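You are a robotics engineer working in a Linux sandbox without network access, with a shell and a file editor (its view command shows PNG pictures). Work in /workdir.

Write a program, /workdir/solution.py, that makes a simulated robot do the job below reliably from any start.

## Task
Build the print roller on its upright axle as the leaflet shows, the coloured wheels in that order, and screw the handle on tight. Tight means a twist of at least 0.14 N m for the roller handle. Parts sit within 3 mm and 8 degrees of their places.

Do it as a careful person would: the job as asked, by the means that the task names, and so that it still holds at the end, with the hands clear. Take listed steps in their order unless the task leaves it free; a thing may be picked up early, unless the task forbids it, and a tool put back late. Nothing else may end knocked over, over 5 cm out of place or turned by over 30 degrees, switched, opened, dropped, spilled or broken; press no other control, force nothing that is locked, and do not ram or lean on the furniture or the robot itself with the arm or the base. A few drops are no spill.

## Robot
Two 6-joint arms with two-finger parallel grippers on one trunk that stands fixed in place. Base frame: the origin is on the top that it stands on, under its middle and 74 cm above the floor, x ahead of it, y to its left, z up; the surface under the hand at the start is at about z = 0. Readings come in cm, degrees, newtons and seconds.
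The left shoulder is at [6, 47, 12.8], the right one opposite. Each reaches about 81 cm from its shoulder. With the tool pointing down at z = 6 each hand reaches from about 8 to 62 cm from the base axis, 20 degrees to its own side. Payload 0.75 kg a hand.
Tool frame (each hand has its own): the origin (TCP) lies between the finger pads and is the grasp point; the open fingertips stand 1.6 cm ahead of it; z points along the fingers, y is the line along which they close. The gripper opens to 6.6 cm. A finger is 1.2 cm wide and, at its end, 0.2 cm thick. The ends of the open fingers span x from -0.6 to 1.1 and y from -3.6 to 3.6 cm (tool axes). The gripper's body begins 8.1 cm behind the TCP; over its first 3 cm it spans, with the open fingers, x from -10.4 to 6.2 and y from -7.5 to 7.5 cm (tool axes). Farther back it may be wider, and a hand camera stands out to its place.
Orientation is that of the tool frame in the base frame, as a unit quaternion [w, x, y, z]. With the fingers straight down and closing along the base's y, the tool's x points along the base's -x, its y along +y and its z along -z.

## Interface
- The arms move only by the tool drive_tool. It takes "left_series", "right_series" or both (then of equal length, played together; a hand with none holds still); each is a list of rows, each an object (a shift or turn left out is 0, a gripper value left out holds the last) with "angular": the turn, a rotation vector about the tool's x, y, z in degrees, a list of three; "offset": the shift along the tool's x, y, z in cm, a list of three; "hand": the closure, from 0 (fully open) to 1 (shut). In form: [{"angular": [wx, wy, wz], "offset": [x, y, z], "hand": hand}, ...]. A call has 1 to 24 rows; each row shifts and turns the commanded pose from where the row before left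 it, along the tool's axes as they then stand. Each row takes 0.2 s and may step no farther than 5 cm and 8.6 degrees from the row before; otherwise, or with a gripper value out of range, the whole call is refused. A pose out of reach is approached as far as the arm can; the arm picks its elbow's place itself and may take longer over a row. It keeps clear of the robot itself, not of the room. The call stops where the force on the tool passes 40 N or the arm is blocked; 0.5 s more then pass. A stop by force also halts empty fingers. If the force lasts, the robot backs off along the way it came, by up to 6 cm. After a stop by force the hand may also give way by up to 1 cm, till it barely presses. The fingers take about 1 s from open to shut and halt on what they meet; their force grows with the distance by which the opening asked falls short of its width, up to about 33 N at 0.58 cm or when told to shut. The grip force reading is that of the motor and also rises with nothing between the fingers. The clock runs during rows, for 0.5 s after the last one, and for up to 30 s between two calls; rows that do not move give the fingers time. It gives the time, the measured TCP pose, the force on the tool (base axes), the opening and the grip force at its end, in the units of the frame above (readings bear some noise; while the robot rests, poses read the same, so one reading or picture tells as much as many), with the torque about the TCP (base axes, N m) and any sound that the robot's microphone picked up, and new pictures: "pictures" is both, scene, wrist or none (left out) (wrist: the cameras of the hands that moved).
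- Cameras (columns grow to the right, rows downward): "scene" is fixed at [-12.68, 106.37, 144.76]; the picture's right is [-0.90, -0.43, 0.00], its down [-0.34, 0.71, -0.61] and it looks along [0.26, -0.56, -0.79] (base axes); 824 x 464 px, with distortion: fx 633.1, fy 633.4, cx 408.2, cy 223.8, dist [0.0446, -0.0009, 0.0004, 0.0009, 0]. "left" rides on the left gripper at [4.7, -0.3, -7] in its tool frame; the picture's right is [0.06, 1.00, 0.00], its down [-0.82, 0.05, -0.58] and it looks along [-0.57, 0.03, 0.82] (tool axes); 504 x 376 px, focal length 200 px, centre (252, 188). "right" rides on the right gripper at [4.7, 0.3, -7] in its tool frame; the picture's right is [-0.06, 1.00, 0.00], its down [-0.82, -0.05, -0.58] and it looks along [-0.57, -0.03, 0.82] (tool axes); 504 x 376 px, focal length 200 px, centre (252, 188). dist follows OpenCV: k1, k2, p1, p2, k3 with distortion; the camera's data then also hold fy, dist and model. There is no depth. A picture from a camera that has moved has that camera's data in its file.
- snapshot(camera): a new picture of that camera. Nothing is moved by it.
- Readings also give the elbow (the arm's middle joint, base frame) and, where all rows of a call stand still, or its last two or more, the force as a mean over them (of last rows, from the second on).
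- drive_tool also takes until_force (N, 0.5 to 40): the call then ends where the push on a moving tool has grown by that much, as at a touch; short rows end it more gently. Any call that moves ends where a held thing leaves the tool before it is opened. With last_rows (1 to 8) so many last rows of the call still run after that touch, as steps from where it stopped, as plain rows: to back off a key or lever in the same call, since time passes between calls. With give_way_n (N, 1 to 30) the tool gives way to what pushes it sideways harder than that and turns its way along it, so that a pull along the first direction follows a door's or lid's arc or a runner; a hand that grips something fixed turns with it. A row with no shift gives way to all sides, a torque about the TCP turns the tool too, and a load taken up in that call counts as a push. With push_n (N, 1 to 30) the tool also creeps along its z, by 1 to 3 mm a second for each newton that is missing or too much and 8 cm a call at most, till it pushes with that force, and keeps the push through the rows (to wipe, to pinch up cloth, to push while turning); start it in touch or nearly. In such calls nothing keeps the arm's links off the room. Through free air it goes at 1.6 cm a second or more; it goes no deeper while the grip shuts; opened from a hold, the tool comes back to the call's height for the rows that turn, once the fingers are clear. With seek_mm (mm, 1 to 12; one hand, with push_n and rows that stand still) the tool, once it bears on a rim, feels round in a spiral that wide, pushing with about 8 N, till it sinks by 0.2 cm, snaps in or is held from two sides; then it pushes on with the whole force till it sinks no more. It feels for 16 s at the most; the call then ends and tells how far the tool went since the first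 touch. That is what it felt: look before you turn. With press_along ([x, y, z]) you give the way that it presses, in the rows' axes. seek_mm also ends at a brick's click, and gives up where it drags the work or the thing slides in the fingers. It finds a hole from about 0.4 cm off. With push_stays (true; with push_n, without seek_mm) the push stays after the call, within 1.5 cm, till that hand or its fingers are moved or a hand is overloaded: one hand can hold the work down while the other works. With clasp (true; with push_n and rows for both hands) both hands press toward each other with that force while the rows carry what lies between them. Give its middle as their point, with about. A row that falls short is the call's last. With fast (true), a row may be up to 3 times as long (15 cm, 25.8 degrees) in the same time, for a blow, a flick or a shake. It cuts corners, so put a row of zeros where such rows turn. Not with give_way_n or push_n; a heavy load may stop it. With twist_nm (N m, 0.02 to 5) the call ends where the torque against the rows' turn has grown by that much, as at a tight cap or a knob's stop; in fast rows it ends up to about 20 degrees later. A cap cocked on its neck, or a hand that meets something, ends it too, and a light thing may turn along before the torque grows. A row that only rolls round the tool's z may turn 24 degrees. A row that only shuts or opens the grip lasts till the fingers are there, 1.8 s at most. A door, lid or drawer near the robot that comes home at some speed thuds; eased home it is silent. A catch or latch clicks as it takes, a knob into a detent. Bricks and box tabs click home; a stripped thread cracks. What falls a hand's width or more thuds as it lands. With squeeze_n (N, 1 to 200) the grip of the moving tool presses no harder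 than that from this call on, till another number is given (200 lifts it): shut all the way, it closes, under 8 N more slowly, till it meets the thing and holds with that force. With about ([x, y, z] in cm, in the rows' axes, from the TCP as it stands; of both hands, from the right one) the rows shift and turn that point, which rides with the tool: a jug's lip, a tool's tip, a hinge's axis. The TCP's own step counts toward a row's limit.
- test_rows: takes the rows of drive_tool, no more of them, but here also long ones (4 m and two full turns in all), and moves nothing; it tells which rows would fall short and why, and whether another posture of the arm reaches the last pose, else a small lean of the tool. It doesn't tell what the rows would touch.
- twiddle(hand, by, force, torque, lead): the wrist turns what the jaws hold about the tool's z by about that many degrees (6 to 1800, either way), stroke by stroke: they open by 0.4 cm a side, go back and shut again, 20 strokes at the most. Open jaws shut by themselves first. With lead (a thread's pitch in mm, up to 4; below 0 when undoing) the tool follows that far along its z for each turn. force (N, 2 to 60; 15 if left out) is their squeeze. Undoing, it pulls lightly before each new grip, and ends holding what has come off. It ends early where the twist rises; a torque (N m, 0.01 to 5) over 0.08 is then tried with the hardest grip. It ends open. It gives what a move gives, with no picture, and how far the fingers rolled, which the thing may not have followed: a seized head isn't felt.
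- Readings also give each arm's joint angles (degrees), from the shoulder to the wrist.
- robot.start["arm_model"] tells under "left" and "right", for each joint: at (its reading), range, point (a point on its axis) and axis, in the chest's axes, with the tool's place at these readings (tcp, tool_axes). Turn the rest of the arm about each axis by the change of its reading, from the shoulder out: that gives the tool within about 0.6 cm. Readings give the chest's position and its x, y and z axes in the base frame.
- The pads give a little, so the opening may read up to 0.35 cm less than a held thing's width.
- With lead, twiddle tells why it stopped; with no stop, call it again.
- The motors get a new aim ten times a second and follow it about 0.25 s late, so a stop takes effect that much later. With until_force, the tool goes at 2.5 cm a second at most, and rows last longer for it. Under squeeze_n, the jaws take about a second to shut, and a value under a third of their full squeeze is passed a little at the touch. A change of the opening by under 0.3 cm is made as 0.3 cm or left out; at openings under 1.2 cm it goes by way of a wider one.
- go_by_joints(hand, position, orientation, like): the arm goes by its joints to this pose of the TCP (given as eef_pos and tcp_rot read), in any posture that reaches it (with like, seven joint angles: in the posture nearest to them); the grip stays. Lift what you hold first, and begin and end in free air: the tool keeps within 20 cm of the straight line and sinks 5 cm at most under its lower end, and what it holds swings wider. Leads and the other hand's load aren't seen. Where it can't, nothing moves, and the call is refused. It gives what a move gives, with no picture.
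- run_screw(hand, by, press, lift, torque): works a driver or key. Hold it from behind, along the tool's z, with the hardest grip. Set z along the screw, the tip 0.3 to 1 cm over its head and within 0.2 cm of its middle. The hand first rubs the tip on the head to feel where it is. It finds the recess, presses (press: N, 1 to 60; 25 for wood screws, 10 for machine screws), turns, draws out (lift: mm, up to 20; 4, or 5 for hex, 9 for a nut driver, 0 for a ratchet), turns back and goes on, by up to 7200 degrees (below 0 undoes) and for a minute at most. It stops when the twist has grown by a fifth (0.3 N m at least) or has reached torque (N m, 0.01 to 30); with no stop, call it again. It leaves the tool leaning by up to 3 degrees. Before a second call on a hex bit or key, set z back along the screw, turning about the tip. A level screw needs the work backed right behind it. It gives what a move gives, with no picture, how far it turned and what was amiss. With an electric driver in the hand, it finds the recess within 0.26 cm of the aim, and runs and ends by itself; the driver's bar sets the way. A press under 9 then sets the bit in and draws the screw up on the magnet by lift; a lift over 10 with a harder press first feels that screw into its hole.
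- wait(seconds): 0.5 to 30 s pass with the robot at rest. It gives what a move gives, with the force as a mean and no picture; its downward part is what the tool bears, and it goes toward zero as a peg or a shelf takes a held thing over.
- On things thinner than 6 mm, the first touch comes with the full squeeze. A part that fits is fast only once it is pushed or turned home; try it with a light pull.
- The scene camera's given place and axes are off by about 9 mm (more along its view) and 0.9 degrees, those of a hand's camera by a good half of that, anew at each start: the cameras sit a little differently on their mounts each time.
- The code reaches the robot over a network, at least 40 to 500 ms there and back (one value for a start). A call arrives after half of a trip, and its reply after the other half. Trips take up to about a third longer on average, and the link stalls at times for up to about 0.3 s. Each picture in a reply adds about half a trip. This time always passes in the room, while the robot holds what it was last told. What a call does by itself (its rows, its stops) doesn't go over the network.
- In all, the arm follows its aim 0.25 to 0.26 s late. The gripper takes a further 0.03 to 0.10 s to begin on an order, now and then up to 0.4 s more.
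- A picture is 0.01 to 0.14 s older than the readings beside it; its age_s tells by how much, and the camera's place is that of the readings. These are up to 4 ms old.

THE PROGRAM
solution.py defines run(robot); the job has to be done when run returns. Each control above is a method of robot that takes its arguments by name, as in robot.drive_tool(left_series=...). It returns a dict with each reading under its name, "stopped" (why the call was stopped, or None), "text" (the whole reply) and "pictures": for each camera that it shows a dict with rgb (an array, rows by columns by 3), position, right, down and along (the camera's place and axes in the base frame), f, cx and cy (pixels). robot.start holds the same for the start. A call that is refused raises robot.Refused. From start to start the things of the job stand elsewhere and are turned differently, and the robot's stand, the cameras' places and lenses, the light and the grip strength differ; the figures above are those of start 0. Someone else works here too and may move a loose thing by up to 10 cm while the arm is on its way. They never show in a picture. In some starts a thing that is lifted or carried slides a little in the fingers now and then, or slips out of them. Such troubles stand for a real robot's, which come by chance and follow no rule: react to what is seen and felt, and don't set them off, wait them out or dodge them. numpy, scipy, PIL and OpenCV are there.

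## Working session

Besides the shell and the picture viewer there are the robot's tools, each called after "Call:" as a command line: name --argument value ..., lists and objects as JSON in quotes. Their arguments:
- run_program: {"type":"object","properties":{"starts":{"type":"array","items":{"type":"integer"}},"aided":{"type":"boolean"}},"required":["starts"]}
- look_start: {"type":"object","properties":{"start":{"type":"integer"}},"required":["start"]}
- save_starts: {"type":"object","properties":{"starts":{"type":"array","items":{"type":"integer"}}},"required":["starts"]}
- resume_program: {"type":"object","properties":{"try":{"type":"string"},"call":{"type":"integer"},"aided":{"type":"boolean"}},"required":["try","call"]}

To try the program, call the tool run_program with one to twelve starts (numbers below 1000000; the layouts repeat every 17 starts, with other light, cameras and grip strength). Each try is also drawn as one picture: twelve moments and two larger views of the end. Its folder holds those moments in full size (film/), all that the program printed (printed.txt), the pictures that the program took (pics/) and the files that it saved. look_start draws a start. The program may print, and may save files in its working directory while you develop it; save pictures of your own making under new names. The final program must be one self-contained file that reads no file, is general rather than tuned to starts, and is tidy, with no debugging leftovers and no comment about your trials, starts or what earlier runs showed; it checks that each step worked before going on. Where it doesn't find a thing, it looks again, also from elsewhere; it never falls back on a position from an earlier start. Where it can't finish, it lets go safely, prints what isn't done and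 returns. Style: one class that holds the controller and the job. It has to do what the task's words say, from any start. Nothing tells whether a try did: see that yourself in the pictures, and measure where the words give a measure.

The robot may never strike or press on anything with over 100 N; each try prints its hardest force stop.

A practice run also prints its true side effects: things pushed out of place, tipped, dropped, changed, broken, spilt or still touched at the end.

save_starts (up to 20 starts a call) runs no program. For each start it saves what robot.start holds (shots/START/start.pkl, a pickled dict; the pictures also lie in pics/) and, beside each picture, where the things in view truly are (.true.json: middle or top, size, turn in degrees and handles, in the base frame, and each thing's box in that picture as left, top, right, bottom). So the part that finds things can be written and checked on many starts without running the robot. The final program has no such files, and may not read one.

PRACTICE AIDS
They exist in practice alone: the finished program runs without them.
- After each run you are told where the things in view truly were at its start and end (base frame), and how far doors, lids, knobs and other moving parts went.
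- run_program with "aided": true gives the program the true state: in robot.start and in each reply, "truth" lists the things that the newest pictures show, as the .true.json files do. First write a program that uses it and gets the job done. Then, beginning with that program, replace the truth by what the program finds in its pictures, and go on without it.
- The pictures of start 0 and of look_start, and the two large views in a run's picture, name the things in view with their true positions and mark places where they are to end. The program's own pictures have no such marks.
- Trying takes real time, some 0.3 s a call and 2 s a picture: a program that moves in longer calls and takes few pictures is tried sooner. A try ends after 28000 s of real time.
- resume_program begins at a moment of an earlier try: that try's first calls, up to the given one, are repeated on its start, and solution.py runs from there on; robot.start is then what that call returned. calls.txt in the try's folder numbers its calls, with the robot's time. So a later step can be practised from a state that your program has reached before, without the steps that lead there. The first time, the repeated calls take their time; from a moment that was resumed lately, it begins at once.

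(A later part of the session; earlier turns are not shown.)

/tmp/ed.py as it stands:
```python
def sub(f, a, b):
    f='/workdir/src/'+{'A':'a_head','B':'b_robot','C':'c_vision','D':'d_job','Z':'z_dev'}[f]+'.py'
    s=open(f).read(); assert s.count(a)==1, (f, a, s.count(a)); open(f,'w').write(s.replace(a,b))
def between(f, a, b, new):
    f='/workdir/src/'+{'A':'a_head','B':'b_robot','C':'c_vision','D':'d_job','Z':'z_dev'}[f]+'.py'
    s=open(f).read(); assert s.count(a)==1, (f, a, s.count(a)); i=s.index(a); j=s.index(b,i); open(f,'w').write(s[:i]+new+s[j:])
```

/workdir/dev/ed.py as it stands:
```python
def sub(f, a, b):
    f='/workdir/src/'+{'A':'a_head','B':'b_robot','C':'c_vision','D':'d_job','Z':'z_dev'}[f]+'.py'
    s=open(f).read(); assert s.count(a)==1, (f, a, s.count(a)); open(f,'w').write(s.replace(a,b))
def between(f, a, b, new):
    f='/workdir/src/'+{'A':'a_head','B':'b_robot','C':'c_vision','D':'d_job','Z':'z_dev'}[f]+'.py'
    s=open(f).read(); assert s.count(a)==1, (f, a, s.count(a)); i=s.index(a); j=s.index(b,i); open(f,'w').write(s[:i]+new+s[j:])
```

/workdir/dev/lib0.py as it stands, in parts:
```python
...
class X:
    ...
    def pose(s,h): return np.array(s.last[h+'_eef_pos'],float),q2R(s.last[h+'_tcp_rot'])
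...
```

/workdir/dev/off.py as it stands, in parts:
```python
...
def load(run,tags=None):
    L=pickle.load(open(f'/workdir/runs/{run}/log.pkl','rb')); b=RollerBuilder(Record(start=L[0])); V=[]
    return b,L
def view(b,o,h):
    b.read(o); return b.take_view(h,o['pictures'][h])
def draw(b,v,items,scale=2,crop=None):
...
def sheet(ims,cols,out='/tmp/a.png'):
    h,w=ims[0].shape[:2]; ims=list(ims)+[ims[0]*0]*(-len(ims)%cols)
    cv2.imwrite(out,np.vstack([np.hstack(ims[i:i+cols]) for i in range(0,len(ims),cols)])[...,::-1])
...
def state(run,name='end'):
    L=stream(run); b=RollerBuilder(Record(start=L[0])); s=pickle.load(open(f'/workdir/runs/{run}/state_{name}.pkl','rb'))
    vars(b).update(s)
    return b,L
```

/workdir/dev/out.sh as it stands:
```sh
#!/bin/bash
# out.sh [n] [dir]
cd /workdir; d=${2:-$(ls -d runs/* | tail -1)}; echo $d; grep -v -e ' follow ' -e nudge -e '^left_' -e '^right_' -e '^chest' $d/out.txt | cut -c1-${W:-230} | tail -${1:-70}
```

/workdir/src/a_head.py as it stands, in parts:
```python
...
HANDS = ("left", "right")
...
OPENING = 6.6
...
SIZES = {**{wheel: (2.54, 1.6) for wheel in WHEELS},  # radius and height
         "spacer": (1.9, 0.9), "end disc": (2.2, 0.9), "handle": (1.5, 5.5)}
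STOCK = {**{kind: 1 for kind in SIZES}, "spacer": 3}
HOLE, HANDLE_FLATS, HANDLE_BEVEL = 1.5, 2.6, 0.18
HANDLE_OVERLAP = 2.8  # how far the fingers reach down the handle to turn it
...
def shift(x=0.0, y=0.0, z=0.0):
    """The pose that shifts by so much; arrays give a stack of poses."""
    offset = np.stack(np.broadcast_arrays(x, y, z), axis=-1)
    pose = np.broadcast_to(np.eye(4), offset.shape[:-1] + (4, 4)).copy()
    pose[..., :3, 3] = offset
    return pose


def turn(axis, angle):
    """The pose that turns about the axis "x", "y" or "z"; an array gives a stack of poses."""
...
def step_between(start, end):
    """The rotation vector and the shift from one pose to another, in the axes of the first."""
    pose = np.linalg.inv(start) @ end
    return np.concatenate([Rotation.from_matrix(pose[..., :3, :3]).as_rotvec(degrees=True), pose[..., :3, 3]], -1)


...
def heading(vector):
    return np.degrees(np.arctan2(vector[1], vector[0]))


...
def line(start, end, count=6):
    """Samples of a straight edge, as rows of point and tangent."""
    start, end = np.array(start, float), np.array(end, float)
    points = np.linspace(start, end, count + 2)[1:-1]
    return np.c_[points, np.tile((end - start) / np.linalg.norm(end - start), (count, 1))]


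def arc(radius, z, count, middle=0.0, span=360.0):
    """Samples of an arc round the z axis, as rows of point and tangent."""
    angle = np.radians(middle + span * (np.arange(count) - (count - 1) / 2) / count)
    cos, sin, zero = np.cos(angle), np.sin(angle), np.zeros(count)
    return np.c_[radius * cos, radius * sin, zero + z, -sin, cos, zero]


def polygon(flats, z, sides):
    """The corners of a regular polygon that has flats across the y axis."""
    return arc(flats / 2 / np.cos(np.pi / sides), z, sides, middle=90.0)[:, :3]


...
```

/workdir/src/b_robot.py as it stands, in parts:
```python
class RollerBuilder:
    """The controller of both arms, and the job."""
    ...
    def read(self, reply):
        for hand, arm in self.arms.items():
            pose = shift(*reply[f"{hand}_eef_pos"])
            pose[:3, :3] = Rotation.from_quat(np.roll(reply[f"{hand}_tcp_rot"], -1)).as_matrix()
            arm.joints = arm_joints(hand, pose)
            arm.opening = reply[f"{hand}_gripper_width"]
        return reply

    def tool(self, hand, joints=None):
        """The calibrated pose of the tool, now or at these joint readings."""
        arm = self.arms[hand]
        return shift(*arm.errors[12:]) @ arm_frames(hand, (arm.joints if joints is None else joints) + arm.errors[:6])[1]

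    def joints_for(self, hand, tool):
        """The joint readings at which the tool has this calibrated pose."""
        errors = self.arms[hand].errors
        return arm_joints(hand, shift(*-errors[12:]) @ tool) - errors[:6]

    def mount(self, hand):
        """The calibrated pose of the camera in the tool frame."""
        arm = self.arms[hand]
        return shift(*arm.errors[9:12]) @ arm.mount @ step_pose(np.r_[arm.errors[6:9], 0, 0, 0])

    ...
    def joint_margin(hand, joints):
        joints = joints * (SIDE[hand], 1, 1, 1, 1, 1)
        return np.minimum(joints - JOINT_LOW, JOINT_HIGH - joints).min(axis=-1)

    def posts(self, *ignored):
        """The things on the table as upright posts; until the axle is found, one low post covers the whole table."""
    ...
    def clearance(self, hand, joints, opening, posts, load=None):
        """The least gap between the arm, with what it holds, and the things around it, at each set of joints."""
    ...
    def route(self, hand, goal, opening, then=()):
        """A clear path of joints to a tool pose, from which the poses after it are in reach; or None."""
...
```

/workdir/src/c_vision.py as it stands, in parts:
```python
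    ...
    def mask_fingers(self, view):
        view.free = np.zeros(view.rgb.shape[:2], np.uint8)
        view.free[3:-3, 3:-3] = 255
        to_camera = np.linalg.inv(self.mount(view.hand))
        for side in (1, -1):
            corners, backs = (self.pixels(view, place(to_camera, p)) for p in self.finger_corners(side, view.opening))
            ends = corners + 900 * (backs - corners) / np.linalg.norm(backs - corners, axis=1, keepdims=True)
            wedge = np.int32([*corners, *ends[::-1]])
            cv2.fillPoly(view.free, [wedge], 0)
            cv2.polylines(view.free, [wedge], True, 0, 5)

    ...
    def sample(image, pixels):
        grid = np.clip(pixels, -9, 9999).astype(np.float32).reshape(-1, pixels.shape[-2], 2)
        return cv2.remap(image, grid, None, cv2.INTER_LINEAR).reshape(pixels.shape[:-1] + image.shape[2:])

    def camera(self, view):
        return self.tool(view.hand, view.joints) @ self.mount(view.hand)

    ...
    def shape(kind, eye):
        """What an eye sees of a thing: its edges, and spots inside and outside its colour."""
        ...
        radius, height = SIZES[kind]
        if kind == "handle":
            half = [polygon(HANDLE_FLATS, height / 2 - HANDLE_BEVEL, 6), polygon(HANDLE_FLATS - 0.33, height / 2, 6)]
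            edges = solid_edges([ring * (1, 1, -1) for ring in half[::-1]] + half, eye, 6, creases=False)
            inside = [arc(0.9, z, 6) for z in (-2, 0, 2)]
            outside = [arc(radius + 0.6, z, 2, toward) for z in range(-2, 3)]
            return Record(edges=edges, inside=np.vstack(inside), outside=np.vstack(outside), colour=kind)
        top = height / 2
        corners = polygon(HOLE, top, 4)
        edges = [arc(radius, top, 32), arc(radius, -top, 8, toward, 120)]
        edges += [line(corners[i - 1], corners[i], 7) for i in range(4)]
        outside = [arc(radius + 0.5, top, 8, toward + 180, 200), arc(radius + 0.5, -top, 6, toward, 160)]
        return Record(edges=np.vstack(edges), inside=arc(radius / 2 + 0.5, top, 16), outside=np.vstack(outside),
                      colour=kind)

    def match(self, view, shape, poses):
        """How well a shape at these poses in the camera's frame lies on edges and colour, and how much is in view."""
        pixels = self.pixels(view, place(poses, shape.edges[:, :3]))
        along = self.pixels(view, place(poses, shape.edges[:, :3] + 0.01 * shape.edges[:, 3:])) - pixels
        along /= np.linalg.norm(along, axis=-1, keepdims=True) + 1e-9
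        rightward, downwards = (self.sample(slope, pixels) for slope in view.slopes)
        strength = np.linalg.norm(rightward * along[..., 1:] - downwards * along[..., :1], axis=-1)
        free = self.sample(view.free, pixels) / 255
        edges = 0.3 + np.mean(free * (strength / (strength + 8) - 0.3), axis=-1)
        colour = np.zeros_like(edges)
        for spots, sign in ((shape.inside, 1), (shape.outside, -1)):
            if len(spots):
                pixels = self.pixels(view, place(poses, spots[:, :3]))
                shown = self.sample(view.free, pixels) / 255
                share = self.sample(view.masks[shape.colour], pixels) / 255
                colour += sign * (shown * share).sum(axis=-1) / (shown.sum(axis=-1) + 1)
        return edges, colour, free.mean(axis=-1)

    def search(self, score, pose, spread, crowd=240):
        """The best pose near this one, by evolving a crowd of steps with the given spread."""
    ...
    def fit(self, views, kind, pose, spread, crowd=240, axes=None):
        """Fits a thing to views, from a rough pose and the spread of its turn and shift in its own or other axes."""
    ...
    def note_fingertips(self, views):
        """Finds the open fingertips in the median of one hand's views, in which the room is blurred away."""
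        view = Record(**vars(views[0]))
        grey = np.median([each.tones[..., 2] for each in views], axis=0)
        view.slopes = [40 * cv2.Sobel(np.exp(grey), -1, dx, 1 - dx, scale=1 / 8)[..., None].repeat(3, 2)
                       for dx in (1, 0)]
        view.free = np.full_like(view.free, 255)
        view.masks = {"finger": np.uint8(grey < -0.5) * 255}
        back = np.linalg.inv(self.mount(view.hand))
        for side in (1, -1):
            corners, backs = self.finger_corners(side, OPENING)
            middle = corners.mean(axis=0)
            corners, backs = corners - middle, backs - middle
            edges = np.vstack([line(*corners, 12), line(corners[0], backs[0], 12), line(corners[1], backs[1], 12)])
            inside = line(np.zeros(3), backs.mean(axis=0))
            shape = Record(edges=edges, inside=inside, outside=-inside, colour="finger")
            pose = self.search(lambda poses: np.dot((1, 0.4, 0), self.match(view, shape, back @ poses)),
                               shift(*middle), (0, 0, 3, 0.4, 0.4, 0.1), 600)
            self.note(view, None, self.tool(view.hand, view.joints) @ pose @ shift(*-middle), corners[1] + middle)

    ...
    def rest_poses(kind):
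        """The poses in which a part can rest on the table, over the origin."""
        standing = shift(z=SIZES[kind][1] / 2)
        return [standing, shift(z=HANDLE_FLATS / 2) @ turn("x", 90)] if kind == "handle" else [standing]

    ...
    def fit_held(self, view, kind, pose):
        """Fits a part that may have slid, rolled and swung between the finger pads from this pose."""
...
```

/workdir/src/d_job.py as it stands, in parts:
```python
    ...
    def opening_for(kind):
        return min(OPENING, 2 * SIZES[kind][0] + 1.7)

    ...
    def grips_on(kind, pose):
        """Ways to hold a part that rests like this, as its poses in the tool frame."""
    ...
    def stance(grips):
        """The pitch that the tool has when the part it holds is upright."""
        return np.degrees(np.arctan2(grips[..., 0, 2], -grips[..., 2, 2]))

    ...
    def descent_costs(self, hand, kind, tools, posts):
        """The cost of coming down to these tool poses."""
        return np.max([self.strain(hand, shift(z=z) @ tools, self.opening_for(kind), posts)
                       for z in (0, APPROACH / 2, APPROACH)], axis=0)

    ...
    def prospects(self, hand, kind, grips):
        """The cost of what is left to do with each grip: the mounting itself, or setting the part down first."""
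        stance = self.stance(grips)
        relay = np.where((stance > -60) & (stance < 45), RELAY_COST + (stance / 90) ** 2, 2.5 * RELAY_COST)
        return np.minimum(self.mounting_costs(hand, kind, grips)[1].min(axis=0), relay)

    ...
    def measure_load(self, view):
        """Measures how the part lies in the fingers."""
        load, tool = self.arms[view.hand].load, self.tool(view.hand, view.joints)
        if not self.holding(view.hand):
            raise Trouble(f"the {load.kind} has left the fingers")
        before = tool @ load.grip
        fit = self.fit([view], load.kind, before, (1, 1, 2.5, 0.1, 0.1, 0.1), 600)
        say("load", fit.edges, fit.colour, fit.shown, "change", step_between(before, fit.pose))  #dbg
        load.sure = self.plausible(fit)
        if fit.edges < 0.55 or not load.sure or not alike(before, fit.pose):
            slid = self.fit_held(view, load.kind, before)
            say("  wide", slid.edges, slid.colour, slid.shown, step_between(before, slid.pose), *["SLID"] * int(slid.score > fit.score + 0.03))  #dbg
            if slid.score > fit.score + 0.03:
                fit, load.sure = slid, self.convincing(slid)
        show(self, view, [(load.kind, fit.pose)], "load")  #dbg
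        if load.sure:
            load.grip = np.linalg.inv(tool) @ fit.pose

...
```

```bash
cd /workdir; cat > /tmp/t.py <<'EOF'
import sys; sys.path.insert(0,'/workdir/dev')
from off import *
for run,kind,xy in (('018_start7','purple wheel',(38.9,10.2)),('018_start11','spacer',(3.1,8.15))):
    s=pickle.load(open(f'runs/{run}/state_end.pkl','rb')); b=RollerBuilder(Record(start=pickle.load(open(f'runs/{run}/log.pkl','rb')))); vars(b).update(s)
    b.in_reach=lambda *a:True
    b.parts=[p for p in b.parts if p.kind!=kind]; print(run,b.axle.pose[:2,3],b.leaflet.pose[:2,3],[p.pose[:2,3] for p in b.parts])
    part=Record(kind=kind,pose=shift(*xy)@b.rest_poses(kind)[0]); b.parts.append(part)
    grips=b.grips_on(part.kind,part.pose); tools=part.pose@np.linalg.inv(grips); op=b.opening_for(kind)
    for hand in HANDS:
        ms=[];gs=[]
        for z in (0,3,6):
            j=b.joints_for(hand,shift(z=z)@tools); ms.append(b.joint_margin(hand,j)); gs.append(b.clearance(hand,j,op,b.posts(part)))
        m,g=np.min(ms,0),np.min(gs,0)
        for i in np.argsort(-np.minimum(m/5,g))[:4]:
            print(hand,'yaw',i//5*10,'pitch',b.stance(grips[i]).round(),'m',np.array(ms)[:,i],'g',np.array(gs)[:,i],b.joints_for(hand,tools[i]).round(), b.route(hand,shift(z=6)@tools[i],OPENING) is not None)
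EOF
python3 /tmp/t.py
```

```text
018_start7 [31.56 13.02] [52.59 31.19] [array([48.09, -8.66]), array([ 35.36, -19.64])]
left yaw 180 pitch -31.0 m [13.22  9.25  4.74] g [0.91 2.42 3.38] [-39.  53.  49. -23. 103. 139.] True
left yaw 190 pitch -31.0 m [17.35 15.69 11.51] g [0.7  2.38 3.32] [-37.  50.  56. -26.  97. 133.] True
left yaw 190 pitch -40.0 m [9.89 6.43 2.47] g [0.73 2.91 3.36] [-35.  56.  47. -32. 106. 132.] True
left yaw 200 pitch -40.0 m [15.75 15.09 11.49] g [0.15 2.74 2.76] [-34.  51.  57. -36.  98. 127.] True
right yaw 110 pitch -40.0 m [ 9.84 11.8  12.99] g [-0.25  2.31  2.31] [ 50.  57.  45.  41.  61. -80.] True
right yaw 70 pitch -40.0 m [12.7  16.42 17.61] g [-0.33 -0.3  -0.3 ] [ 57.  44.  71.  20.  27. -31.] True
right yaw 100 pitch -40.0 m [15.23 17.5  19.29] g [-0.33  1.79  1.79] [ 51.  52.  56.  41.  50. -74.] True
right yaw 90 pitch -40.0 m [18.96 21.41 22.17] g [-0.33  1.22  1.22] [ 53.  48.  63.  38.  41. -64.] True
018_start11 [25.71 -7.59] [48.49  5.12] [array([10.41, -5.74]), array([  9.35, -34.31]), array([ 11.43, -15.63])]
left yaw 190 pitch -40.0 m [-1.34 -1.34 -1.34] g [0.   0.   0.83] [-76.  22. 113. -44.  57. 127.] True
left yaw 200 pitch -40.0 m [-1.36 -1.36 -1.36] g [0.45 0.45 1.05] [-76.  19. 119. -49.  50. 124.] True
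left yaw 210 pitch -40.0 m [-2.08 -2.08 -2.08] g [0.91 0.91 1.37] [-77.  16. 124. -56.  43. 121.] True
left yaw 180 pitch -40.0 m [-1.9 -1.9 -1.9] g [-0.62 -0.51  0.58] [-77.  25. 107. -39.  63. 130.] True
right yaw 180 pitch -40.0 m [-3.86 -3.86 -3.86] g [-0.62 -0.51  0.58] [  79.   54.   52.   39.   85. -109.] True
right yaw 190 pitch -40.0 m [-4.51 -4.51 -4.51] g [0.   0.   0.83] [  80.   62.   37.   37.   97. -112.] True
right yaw 180 pitch -31.0 m [-6.59 -6.59 -6.59] g [-0.91 -0.6   0.29] [  82.   51.   54.   31.   82. -106.] True
right yaw 170 pitch -40.0 m [-3.59 -3.59 -3.59] g [-1.35 -0.94 -0.15] [  79.   48.   63.   42.   75. -106.] True
```

```bash
cd /workdir; grep -e '^\[17[5-9]\]' -e '^\[18[0-2]\]' runs/018_start7/out.txt | cut -c1-200; cat > /tmp/t.py <<'EOF'
import sys; sys.path.insert(0,'/workdir/dev')
from off import *
run,kind,xy='018_start7','purple wheel',(38.9,10.2)
b,L=state(run); by={o.get('n'):o for o in L}
b.in_reach=lambda *a:True
b.parts=[p for p in b.parts if p.kind!=kind]
part=Record(kind=kind,pose=shift(*xy)@b.rest_poses(kind)[0]); b.parts.append(part)
grips=b.grips_on(part.kind,part.pose); tools=part.pose@np.linalg.inv(grips)
c=b.descent_costs('left',kind,tools,b.posts(part)); p=b.prospects('left',kind,grips); i=np.argsort(c)[:6]; print(c[i],p[i])
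for n in (175,179):
    b.read(by[n]); print(b.tool('left')[:3,3],b.arms['left'].joints,[b.route('left',shift(z=6)@tools[k],OPENING) is not None for k in i[:4]])
EOF
python3 /tmp/t.py
```

```text
[176]    follow left 7 t 457.0 miss [0.12 0.23 0.06 0.06 0.04 0.24] xyz [ 0.09  0.06 -0.2 ] F [-2.3, 2.8, -2.7] w 5.47 course [0 1 0 1 1 1]
[176] SEATED spacer 0.67 0.8 1.0 [ 0.    0.   -0.    0.01  0.03  0.  ]
[176] TROUBLE there is no way to take the purple wheel
[179]    follow left 12 t 463.4 miss [-0.08  0.19 -0.46 -0.03  0.18 -0.1 ] xyz [-0.02 -0.11  0.07] F [-3.3, 5.6, -1.2] w 6.55 course [0 1 0 0 0 0]
[179] new place purple wheel [38.88 10.17  0.8 ] 0.78 0.94
[179] TROUBLE there is no way to take the purple wheel
[182]    follow left 3 t 468.1 miss [ 0.07  0.04 -0.17  0.07 -0.08  0.08] xyz [ 0.11 -0.02  0.05] F [4.7, -6.5, 2.1] w 6.55 course [0 0 1 1 0 0]
[182] new place purple wheel [38.95 10.26  0.8 ] 0.78 0.94
[182] TROUBLE there is no way to take the purple wheel
[0.63 0.8  0.91  inf  inf  inf] [0.59 0.56 0.99 0.01 1.04 0.09]
[31.75 13.14 15.59] [-52.44  12.62  87.07  -0.83  81.09 -88.42] [False, True, False, True]
[31.24  2.47 19.14] [ -57.04   30.92   51.6    -8.59   97.22 -104.69] [False, False, False, True]
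```

```bash
cd /workdir; grep -e shaft -e survey runs/018_start12/out.txt | cut -c1-250; W=150 dev/out.sh 2000 runs/018_start12 | awk '/^\[7[5-9]\]/,/^\[10[34]\]/' | grep -v confirm | head -32; cd runs/018_start12; ls v0[01]* | tr '\n' ' '
```

```text
[35] survey 9 48 [-0.17 -0.01  0.04  1.77  1.62 -0.71  0.43  0.13  0.14 -0.04 -0.02 -0.14  0.2   0.05 -0.2 ] [ 0.27  0.04  0.09 -0.92 -0.63  1.21  0.63 -0.14  0.36  0.16 -0.   -0.46 -0.2  -0.05 -0.08]
[50] shaft 5 0.47 [ 30.99 -11.99] 1.75 1.05
[99] TROUBLE the spacer does not slide on the shaft
[76] gripped 3.62 [-0.02 -0.    0.28]
[77] load 0.55 0.58 0.84 change [-0.72  0.34  1.23  0.01  0.07  0.02]
[77]   wide 0.54 0.67 0.88 [-0.53 -0.32  6.2   0.25  0.65 -0.35]
[77] mounting 0.56 -31.99 [0.42 0.02 1.72]
[80] load 0.6 0.94 0.84 change [-0.92 -0.24  2.27 -0.01  0.11  0.06]
[81] lower 18.9 0.0 [-0.02 -0.    0.25]
[85] load 0.61 0.94 0.84 change [ 0.25 -0.68 -4.84  0.04 -0.02 -0.04]
[85]   wide 0.64 0.94 0.88 [ 4.29 -3.08 -7.76  0.3   0.54 -0.4 ] SLID
[85] TROUBLE the spacer has moved in the fingers
[87] mounting 0.44 -27.68 [0.01 0.   2.39]
[89] load 0.63 0.94 0.88 change [-0.05  0.4  -4.18 -0.03  0.03  0.  ]
[90] lower 18.9 0.0 [-0.07 -0.08  0.08]
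[92] load 0.63 0.94 0.88 change [-0.41 -0.06  0.24 -0.   -0.02 -0.01]
[93] lower 17.45 0.0 [0.08 0.09 0.42]
[95] lower 15.7 0 [0.1  0.22 0.97]
[96] lower 15.7 5 [0.06 0.23 0.94]
[97] lower 15.7 -5 [ 0.02 -0.03  0.91]
[98] lower 15.7 10 [0.08 0.19 0.87]
[99] lower 15.7 -10 [0.09 0.01 0.88]
[99] TROUBLE the spacer does not slide on the shaft
[101] mounting 0.47 -28.21 [0.01 0.04 2.39]
[103] load 0.36 0.63 0.86 change [ 0.4   0.65 -1.14  0.04 -0.09 -0.11]
v001_pre.jpg v002_pre.jpg v003_load.jpg v004_load.jpg v005_load.jpg v006_seated.jpg v007_pre.jpg v008_pre.jpg v009_load.jpg v010_load.jpg v011_load.jpg v012_load.jpg v013_load.jpg v014_load.jpg v015_load.jpg v016_load.jpg v017_load.jpg v018_load.jpg v019_seated.jpg 
```

```bash
cd /workdir/runs/018_start12; python3 - <<'EOF'
import cv2,numpy as np
fs=['v009_load.jpg','v010_load.jpg','v011_load.jpg','v012_load.jpg','v013_load.jpg','v014_load.jpg']
ims=[cv2.resize(cv2.imread(f)[::-1,::-1][260:580,330:690],None,fx=1.4,fy=1.4) for f in fs]
cv2.imwrite('/tmp/a.png',np.vstack([np.hstack(ims[:3]),np.hstack(ims[3:])]))
EOF
```

```text
(no output)
```

View /tmp/a.png

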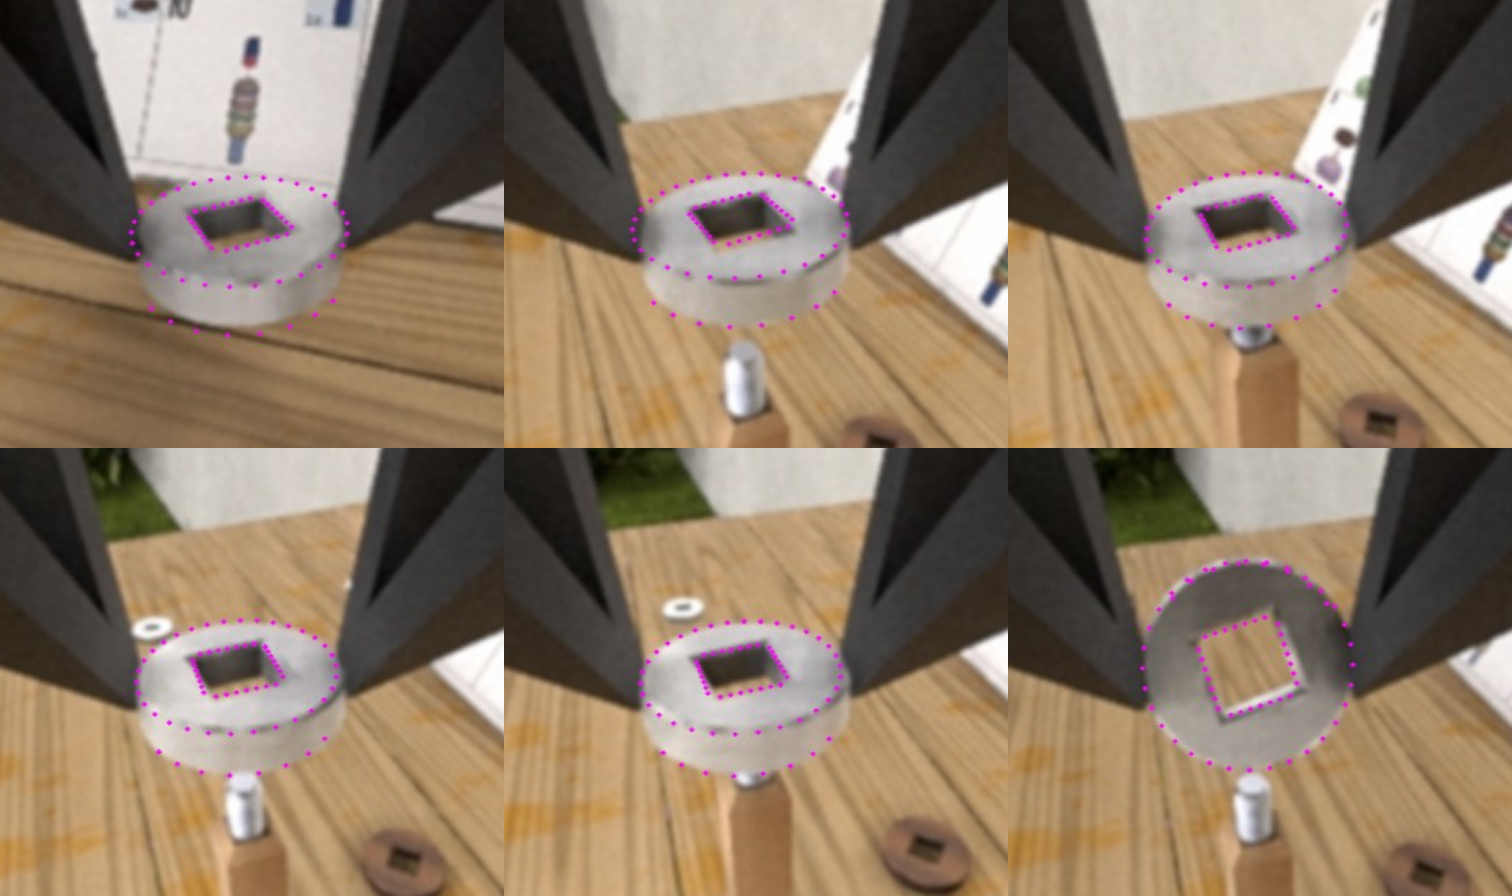

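```bash
cd /workdir; python3 - <<'EOF'
import sys; sys.path.insert(0,'/workdir/dev')
from ed import *
sub('C','''        free = self.sample(view.free, pixels) / 255
        edges =''','''        free = self.sample(view.unhidden, pixels) / 255
        edges =''')
sub('C','''        view.free = np.zeros(view.rgb.shape[:2], np.uint8)
''','''        view.free = view.unhidden = np.zeros(view.rgb.shape[:2], np.uint8)
''')
sub('C','view.free = np.full_like(view.free, 255)','view.free = view.unhidden = np.full_like(view.free, 255)')
sub('D','''        before = tool @ load.grip
''','''        before = tool @ load.grip
        view.unhidden = np.full_like(view.free, 255)  # the fingers hide nothing that lies between them
''')
EOF
cat > /tmp/mk2.py <<'EOF'
import sys,re; sys.path.insert(0,'/workdir/dev')
from off import *
data=[]
for d in sorted(glob.glob('runs/01[568]_*')):
    run=d.split('/')[1]; T=open(d+'/out.txt').read().split('\n'); kind=''; want={}
    slid={int(l.split()[0][1:-1]) for l in T if 'SLID' in l}; cur=None; k=0
    for l in T:
        m=re.search(r'TAKE ([a-z ]+) \[.*pitch (\S+)',l)
        if m: kind=m.group(1); cur=float(m.group(2)); k+=1; j=0
        m=re.match(r'\[(\d+)\] load',l)
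        if m and cur is not None and kind!='handle':
            n=int(m.group(1)); j+=1
            if n in slid: want[n]=(kind,cur,True); cur=None
            elif (k+j+len(data))%5==0: want[n]=(kind,cur,False)
        if 'lower 17' in l: cur=None
    s=pickle.load(open(d+'/state_end.pkl','rb'))
    with open(d+'/log.pkl','rb') as f:
        start=pickle.load(f); prev=None
        while True:
            try: o=pickle.load(f)
            except EOFError: break
            if o['n'] in want: data.append((run,{**(prev if 'left_eef_pos' not in o else {}),**o},s['arms'],*want[o['n']]))
            if 'left_eef_pos' in o: prev=o
pickle.dump((start,data),open('/tmp/held2.pkl','wb')); print(len(data))
EOF
python3 /tmp/mk2.py
cat > /tmp/ev2.py <<'EOF'
import sys; sys.path.insert(0,'/workdir/dev')
import off
from off import *
start,data=pickle.load(open('/tmp/held2.pkl','rb')); b=RollerBuilder(Record(start=start))
V=sys.argv[1]; res=[]
for run,o,arms,kind,st,slid in data:
    b.arms=arms; h=list(o['pictures'])[0]; v=view(b,o,h); tool=b.tool(h)
    if 'n' in V: v.unhidden=np.full_like(v.free,255)
    G=b.grips_on(kind,b.rest_poses(kind)[0]); g=G[np.argmin(abs(b.stance(G)-st))]
    g=max((b.fit([v],kind,tool@g@turn('z',a),(1,1,8,.1,.1,.15),400) for a in (0,22,45,67)),key=lambda f:f.score).pose
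    g0=G[np.argmin(abs(b.stance(G)-st))]; g=tool@g0@turn('z',step_between(tool@g0,g)[2])
    near=b.fit([v],kind,g,(1,1,2.5,.1,.1,.1),600); w=b.fit_held(v,kind,g)
    d=(np.linalg.inv(tool)@w.pose)[:3,3]-g0[:3,3]; dn=(np.linalg.inv(tool)@near.pose)[:3,3]-g0[:3,3]
    tilt=b.stance(np.linalg.inv(tool)@w.pose)-st
    los=g0[:3,3]-b.mount(h)[:3,3]; los/=np.linalg.norm(los)
    if slid: print(V,run,o['n'],kind,st,'wide',d,'tilt %.1f'%tilt,'near',dn,'%.2f %.2f margin %.2f'%(near.edges,w.edges,w.score-near.score))
    else: res.append((list(SIZES).index(kind),near.edges,dn@los,d@los,abs(tilt),w.score-near.score))
R=np.array(res)
for k in range(6):
    m=R[:,0]==k; print(V,list(SIZES)[k],m.sum(),'edges',np.percentile(R[m,1],[0,50]),'near depth',np.percentile(R[m,2],[0,50,100]),'wide depth',np.percentile(R[m,3],[0,50,100]),'tilt',R[m,4].max().round(1),'margin',R[m,5].max().round(3))
EOF
export OMP_NUM_THREADS=1; python3 /tmp/ev2.py 0 > /tmp/e1 & python3 /tmp/ev2.py n > /tmp/e2; wait; tail -6 /tmp/e1; cat /tmp/e2
```

```text
89
0 yellow wheel 7 edges [0.57 0.65] near depth [0.02 0.17 0.23] wide depth [0.02 0.2  0.39] tilt 1.2 margin 0.015
0 green wheel 9 edges [0.59 0.64] near depth [-0.1   0.11  0.18] wide depth [-0.1   0.15  0.29] tilt 1.9 margin 0.01
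0 red wheel 8 edges [0.6  0.64] near depth [-0.05  0.08  0.2 ] wide depth [-0.16  0.14  0.32] tilt 2.4 margin 0.007
0 purple wheel 12 edges [0.57 0.65] near depth [0.04 0.08 0.21] wide depth [0.07 0.16 0.41] tilt 1.8 margin 0.015
0 spacer 32 edges [0.54 0.6 ] near depth [-0.01  0.09  0.25] wide depth [0.08 0.2  0.63] tilt 4.2 margin 0.052
0 end disc 10 edges [0.5  0.56] near depth [0.03 0.19 0.26] wide depth [0.02 0.5  0.73] tilt 4.5 margin 0.033
n 015_start1 223 end disc -22.0 wide [-0.44 -0.03  0.72] tilt 2.5 near [-0.14 -0.01  0.24] 0.51 0.59 margin 0.07
n 015_start2 77 yellow wheel -31.0 wide [-0.07 -0.    0.85] tilt -2.6 near [ 0.13 -0.04  0.46] 0.56 0.63 margin 0.07
n 015_start2 123 green wheel -22.0 wide [0.02 0.   0.68] tilt 0.9 near [0.1  0.01 0.41] 0.53 0.63 margin 0.11
n 016_start1 78 yellow wheel -13.0 wide [0.02 0.02 0.47] tilt 0.9 near [ 0.13 -0.03  0.21] 0.61 0.69 margin 0.08
n 016_start1 154 red wheel -22.0 wide [0.12 0.   0.63] tilt 0.7 near [ 0.24 -0.05  0.22] 0.57 0.70 margin 0.13
n 016_start1 211 end disc -22.0 wide [-0.29 -0.02  0.63] tilt 2.1 near [-0.08  0.01  0.29] 0.55 0.61 margin 0.06
n 018_start12 85 spacer -31.0 wide [-0.27 -0.    0.81] tilt 2.6 near [0.07 0.01 0.24] 0.62 0.68 margin 0.06
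n 018_start12 133 green wheel -40.0 wide [-0.41  0.02  0.34] tilt 0.0 near [-0.28 -0.    0.13] 0.69 0.73 margin 0.03
n 018_start13 115 green wheel -22.0 wide [ 0.   -0.    0.68] tilt -1.0 near [ 0.11 -0.02  0.45] 0.62 0.66 margin 0.04
n 018_start8 148 red wheel -13.0 wide [ 0.13 -0.01  0.6 ] tilt 1.4 near [ 0.22 -0.    0.43] 0.64 0.67 margin 0.04
n 018_start9 181 purple wheel -4.0 wide [-0.11  0.    0.85] tilt 1.7 near [ 0.05 -0.05  0.46] 0.67 0.72 margin 0.05
n yellow wheel 7 edges [0.62 0.71] near depth [-0.01  0.16  0.27] wide depth [-0.02  0.22  0.41] tilt 1.4 margin 0.017
n green wheel 9 edges [0.63 0.68] near depth [-0.07  0.12  0.2 ] wide depth [-0.09  0.22  0.3 ] tilt 1.8 margin 0.005
n red wheel 8 edges [0.64 0.68] near depth [-0.01  0.1   0.22] wide depth [-0.09  0.16  0.32] tilt 1.9 margin 0.009
n purple wheel 12 edges [0.61 0.69] near depth [0.03 0.13 0.23] wide depth [0.08 0.19 0.34] tilt 1.5 margin 0.015
n spacer 32 edges [0.55 0.65] near depth [-0.    0.14  0.31] wide depth [0.1  0.24 0.66] tilt 3.9 margin 0.075
n end disc 10 edges [0.52 0.58] near depth [0.06 0.2  0.26] wide depth [0.15 0.42 0.75] tilt 5.4 margin 0.029
```

```bash
cd /workdir; cat > /tmp/t.py <<'EOF'
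import sys; sys.path.insert(0,'/workdir/dev')
from off import *
start,data=pickle.load(open('/tmp/held2.pkl','rb')); b=RollerBuilder(Record(start=start)); ims=[]; cnt={}
for run,o,arms,kind,st,slid in data[20:]:
    if slid or cnt.get(kind,0)>={'spacer':2,'end disc':2,'yellow wheel':1,'red wheel':1}.get(kind,0) or (kind,run) in cnt: continue
    cnt[kind]=cnt.get(kind,0)+1; cnt[kind,run]=1
    b.arms=arms; h=list(o['pictures'])[0]; v=view(b,o,h); tool=b.tool(h); v.unhidden=np.full_like(v.free,255); v.rgb=o['pictures'][h]['rgb']
    G=b.grips_on(kind,b.rest_poses(kind)[0]); g0=G[np.argmin(abs(b.stance(G)-st))]
    cam=b.camera(v); los=(tool@g0)[:3,3]-cam[:3,3]; los/=np.linalg.norm(los)
    ax=np.eye(4); ax[:3,2]=los; ax[:3,1]=tool[:3,1]-los*(los@tool[:3,1]); ax[:3,0]=np.cross(ax[:3,1],los); ax[:3,3]=(tool@g0)[:3,3]
    f=max((b.fit([v],kind,tool@g0@turn('z',a),(0,0,8,0,0,0),400) for a in (0,22,45,67)),key=lambda f:f.score)
    f=b.fit([v],kind,f.pose,(0,0,0,.1,.1,0),axes=ax); f=b.fit([v],kind,f.pose,(0,0,8,0,0,0))
    sh=b.shape; b.shape=lambda k,e:Record(edges=sh(k,e).edges,inside=[],outside=[])
    ims.append(draw(b,v,[(kind,f.pose)],4,540)); b.shape=sh
sheet(ims,3)
EOF
python3 /tmp/t.py
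```

```text
(no output)
```

View /tmp/a.png

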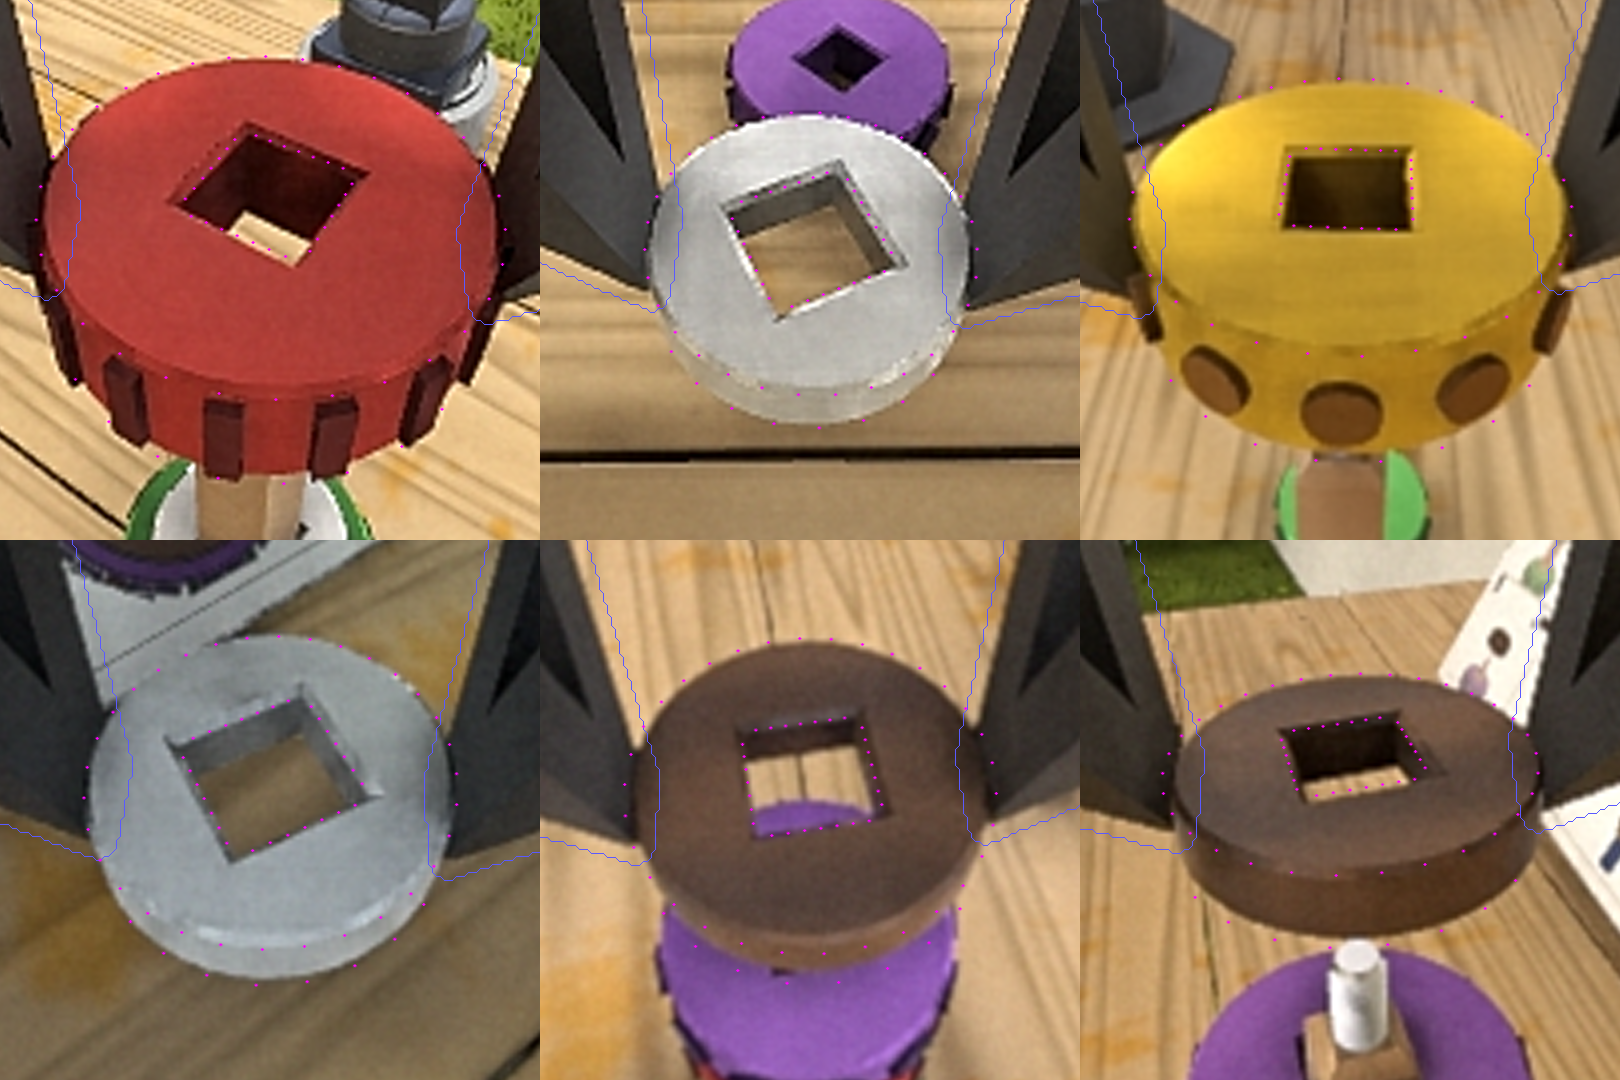

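```bash
cd /workdir; cat > /tmp/t.py <<'EOF'
import sys; sys.path.insert(0,'/workdir/dev')
import off
from off import *
start,data=pickle.load(open('/tmp/held2.pkl','rb')); b=RollerBuilder(Record(start=start))
P=[0.08,0.08,1.5,0]
sh=b.shape
def shape(kind,eye):
    s=sh(kind,eye); r,h=SIZES[kind]; top=h/2; c=polygon(P[2],top-P[3],4)
    s.edges=np.vstack([arc(r-P[0],top,32),arc(r-P[1],-top,8,heading(eye),120)]+[line(c[i-1],c[i],7) for i in range(4)]); return s
b.shape=shape
groups={}
for run,o,arms,kind,st,slid in data:
    key='wheel' if 'wheel' in kind else kind
    if slid or len(groups.get(key,[]))>=14: continue
    b.arms=arms; h=list(o['pictures'])[0]; v=view(b,o,h); tool=b.tool(h); v.unhidden=np.full_like(v.free,255); del v.rgb, v.tones
    G=b.grips_on(kind,b.rest_poses(kind)[0]); g0=G[np.argmin(abs(b.stance(G)-st))]
    cam=b.camera(v); los=(tool@g0)[:3,3]-cam[:3,3]; los/=np.linalg.norm(los)
    ax=np.eye(4); ax[:3,2]=los; ax[:3,1]=tool[:3,1]-los*(los@tool[:3,1]); ax[:3,0]=np.cross(ax[:3,1],los); ax[:3,3]=(tool@g0)[:3,3]
    f=max((b.fit([v],kind,tool@g0@turn('z',a),(0,0,8,0,0,0),400) for a in (0,22,45,67)),key=lambda f:f.score)
    f=b.fit([v],kind,f.pose,(1,1,0,.1,.1,0),axes=ax); f=b.fit([v],kind,f.pose,(0,0,8,0,0,0))
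    groups.setdefault(key,[]).append((arms,v,kind,f.pose,ax))
for key,G in groups.items():
    P[:]=[0.08,0.08,1.5,0]
    for i,vals in ((0,(0,.04,.08,.12,.16)),(1,(0,.04,.08,.12,.16,.2)),(3,(0,.05,.1,.15)),(2,(1.44,1.5,1.56,1.62,1.68,1.74))):
        sc=[]
        for val in vals:
            P[i]=val; e=[]
            for arms,v,kind,pose,ax in G:
                b.arms=arms; e.append(b.fit([v],kind,pose,(0,0,0,.05,.05,0),axes=ax).edges)
            sc.append(np.mean(e))
        P[i]=vals[int(np.argmax(sc))]; print(key,i,vals,np.round(sc,3).tolist())
EOF
python3 /tmp/t.py
```

```text
spacer 0 (0, 0.04, 0.08, 0.12, 0.16) [0.624, 0.643, 0.634, 0.609, 0.555]
spacer 1 (0, 0.04, 0.08, 0.12, 0.16, 0.2) [0.633, 0.644, 0.643, 0.63, 0.609, 0.595]
spacer 3 (0, 0.05, 0.1, 0.15) [0.644, 0.645, 0.641, 0.634]
spacer 2 (1.44, 1.5, 1.56, 1.62, 1.68, 1.74) [0.635, 0.645, 0.64, 0.623, 0.594, 0.571]
wheel 0 (0, 0.04, 0.08, 0.12, 0.16) [0.65, 0.665, 0.663, 0.638, 0.599]
wheel 1 (0, 0.04, 0.08, 0.12, 0.16, 0.2) [0.653, 0.662, 0.665, 0.66, 0.652, 0.643]
wheel 3 (0, 0.05, 0.1, 0.15) [0.665, 0.665, 0.658, 0.643]
wheel 2 (1.44, 1.5, 1.56, 1.62, 1.68, 1.74) [0.661, 0.665, 0.656, 0.638, 0.611, 0.584]
end disc 0 (0, 0.04, 0.08, 0.12, 0.16) [0.554, 0.572, 0.579, 0.568, 0.537]
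end disc 1 (0, 0.04, 0.08, 0.12, 0.16, 0.2) [0.558, 0.572, 0.579, 0.577, 0.569, 0.559]
end disc 3 (0, 0.05, 0.1, 0.15) [0.579, 0.584, 0.582, 0.574]
end disc 2 (1.44, 1.5, 1.56, 1.62, 1.68, 1.74) [0.583, 0.584, 0.573, 0.553, 0.532, 0.517]
```

```bash
cd /workdir; python3 - <<'EOF'
import sys; sys.path.insert(0,'/workdir/dev')
from ed import *
sub('A','HOLE, HANDLE_FLATS, HANDLE_BEVEL = 1.5, 2.6, 0.18','HOLE, DISC_BEVEL, HANDLE_FLATS, HANDLE_BEVEL = 1.5, 0.06, 2.6, 0.18')
sub('C','''        corners = polygon(HOLE, top, 4)
        edges = [arc(radius, top, 32), arc(radius, -top, 8, toward, 120)]''','''        corners = polygon(HOLE, top - DISC_BEVEL / 2, 4)
        edges = [arc(radius - DISC_BEVEL, top, 32), arc(radius - DISC_BEVEL, -top, 8, toward, 120)]''')
EOF
export OMP_NUM_THREADS=1; python3 /tmp/ev2.py 0 > /tmp/e1 & python3 /tmp/ev2.py n > /tmp/e2; wait; tail -6 /tmp/e1; cat /tmp/e2
```

```text
0 yellow wheel 7 edges [0.59 0.65] near depth [-0.11  0.07  0.21] wide depth [-0.21  0.09  0.24] tilt 1.7 margin 0.007
0 green wheel 9 edges [0.59 0.63] near depth [-0.21 -0.06  0.06] wide depth [-0.29 -0.06  0.11] tilt 1.3 margin 0.007
0 red wheel 8 edges [0.6  0.63] near depth [-0.16 -0.03  0.05] wide depth [-0.4  -0.05  0.11] tilt 3.5 margin 0.011
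0 purple wheel 12 edges [0.58 0.65] near depth [-0.1  -0.05  0.09] wide depth [-0.13 -0.05  0.2 ] tilt 1.4 margin 0.006
0 spacer 32 edges [0.53 0.61] near depth [-0.13 -0.05  0.18] wide depth [-0.24 -0.06  0.39] tilt 4.6 margin 0.016
0 end disc 10 edges [0.51 0.57] near depth [-0.06  0.06  0.12] wide depth [-0.06  0.19  0.38] tilt 3.6 margin 0.014
n 015_start1 223 end disc -22.0 wide [-0.3  -0.01  0.41] tilt -0.4 near [-0.15  0.01  0.2 ] 0.54 0.59 margin 0.05
n 015_start2 77 yellow wheel -31.0 wide [ 0.01 -0.02  0.65] tilt -2.3 near [ 0.07 -0.03  0.5 ] 0.58 0.62 margin 0.04
n 015_start2 123 green wheel -22.0 wide [ 0.09 -0.02  0.49] tilt -1.2 near [ 0.14 -0.01  0.34] 0.59 0.64 margin 0.05
n 016_start1 78 yellow wheel -13.0 wide [0.08 0.01 0.34] tilt -1.6 near [ 0.15 -0.    0.2 ] 0.67 0.68 margin 0.01
n 016_start1 154 red wheel -22.0 wide [0.19 0.   0.46] tilt 0.8 near [0.25 0.02 0.2 ] 0.61 0.70 margin 0.08
n 016_start1 211 end disc -22.0 wide [-0.16 -0.01  0.38] tilt 1.6 near [-0.08 -0.01  0.23] 0.59 0.61 margin 0.03
n 018_start12 85 spacer -31.0 wide [-0.08  0.02  0.43] tilt -0.4 near [0.03 0.   0.17] 0.63 0.69 margin 0.05
n 018_start12 133 green wheel -40.0 wide [-0.32  0.01  0.19] tilt 0.3 near [-0.26  0.02  0.1 ] 0.72 0.72 margin 0.01
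n 018_start13 115 green wheel -22.0 wide [ 0.09 -0.01  0.49] tilt -0.9 near [ 0.16 -0.01  0.36] 0.63 0.65 margin 0.01
n 018_start8 148 red wheel -13.0 wide [0.19 0.   0.45] tilt 1.2 near [ 0.25 -0.04  0.29] 0.65 0.67 margin 0.02
n 018_start9 181 purple wheel -4.0 wide [ 0.01 -0.01  0.61] tilt -0.1 near [ 0.08 -0.01  0.46] 0.69 0.71 margin 0.02
n yellow wheel 7 edges [0.64 0.7 ] near depth [-0.11  0.02  0.18] wide depth [-0.22  0.05  0.24] tilt 1.9 margin 0.012
n green wheel 9 edges [0.63 0.68] near depth [-0.21 -0.02  0.06] wide depth [-0.26 -0.03  0.08] tilt 1.1 margin 0.004
n red wheel 8 edges [0.64 0.68] near depth [-0.16 -0.01  0.06] wide depth [-0.24 -0.04  0.11] tilt 1.7 margin 0.004
n purple wheel 12 edges [0.61 0.69] near depth [-0.11 -0.04  0.07] wide depth [-0.12 -0.03  0.12] tilt 1.3 margin 0.019
n spacer 32 edges [0.57 0.66] near depth [-0.12 -0.02  0.2 ] wide depth [-0.17 -0.02  0.4 ] tilt 3.6 margin 0.041
n end disc 10 edges [0.53 0.6 ] near depth [-0.05  0.09  0.16] wide depth [-0.01  0.17  0.28] tilt 2.7 margin 0.019
```

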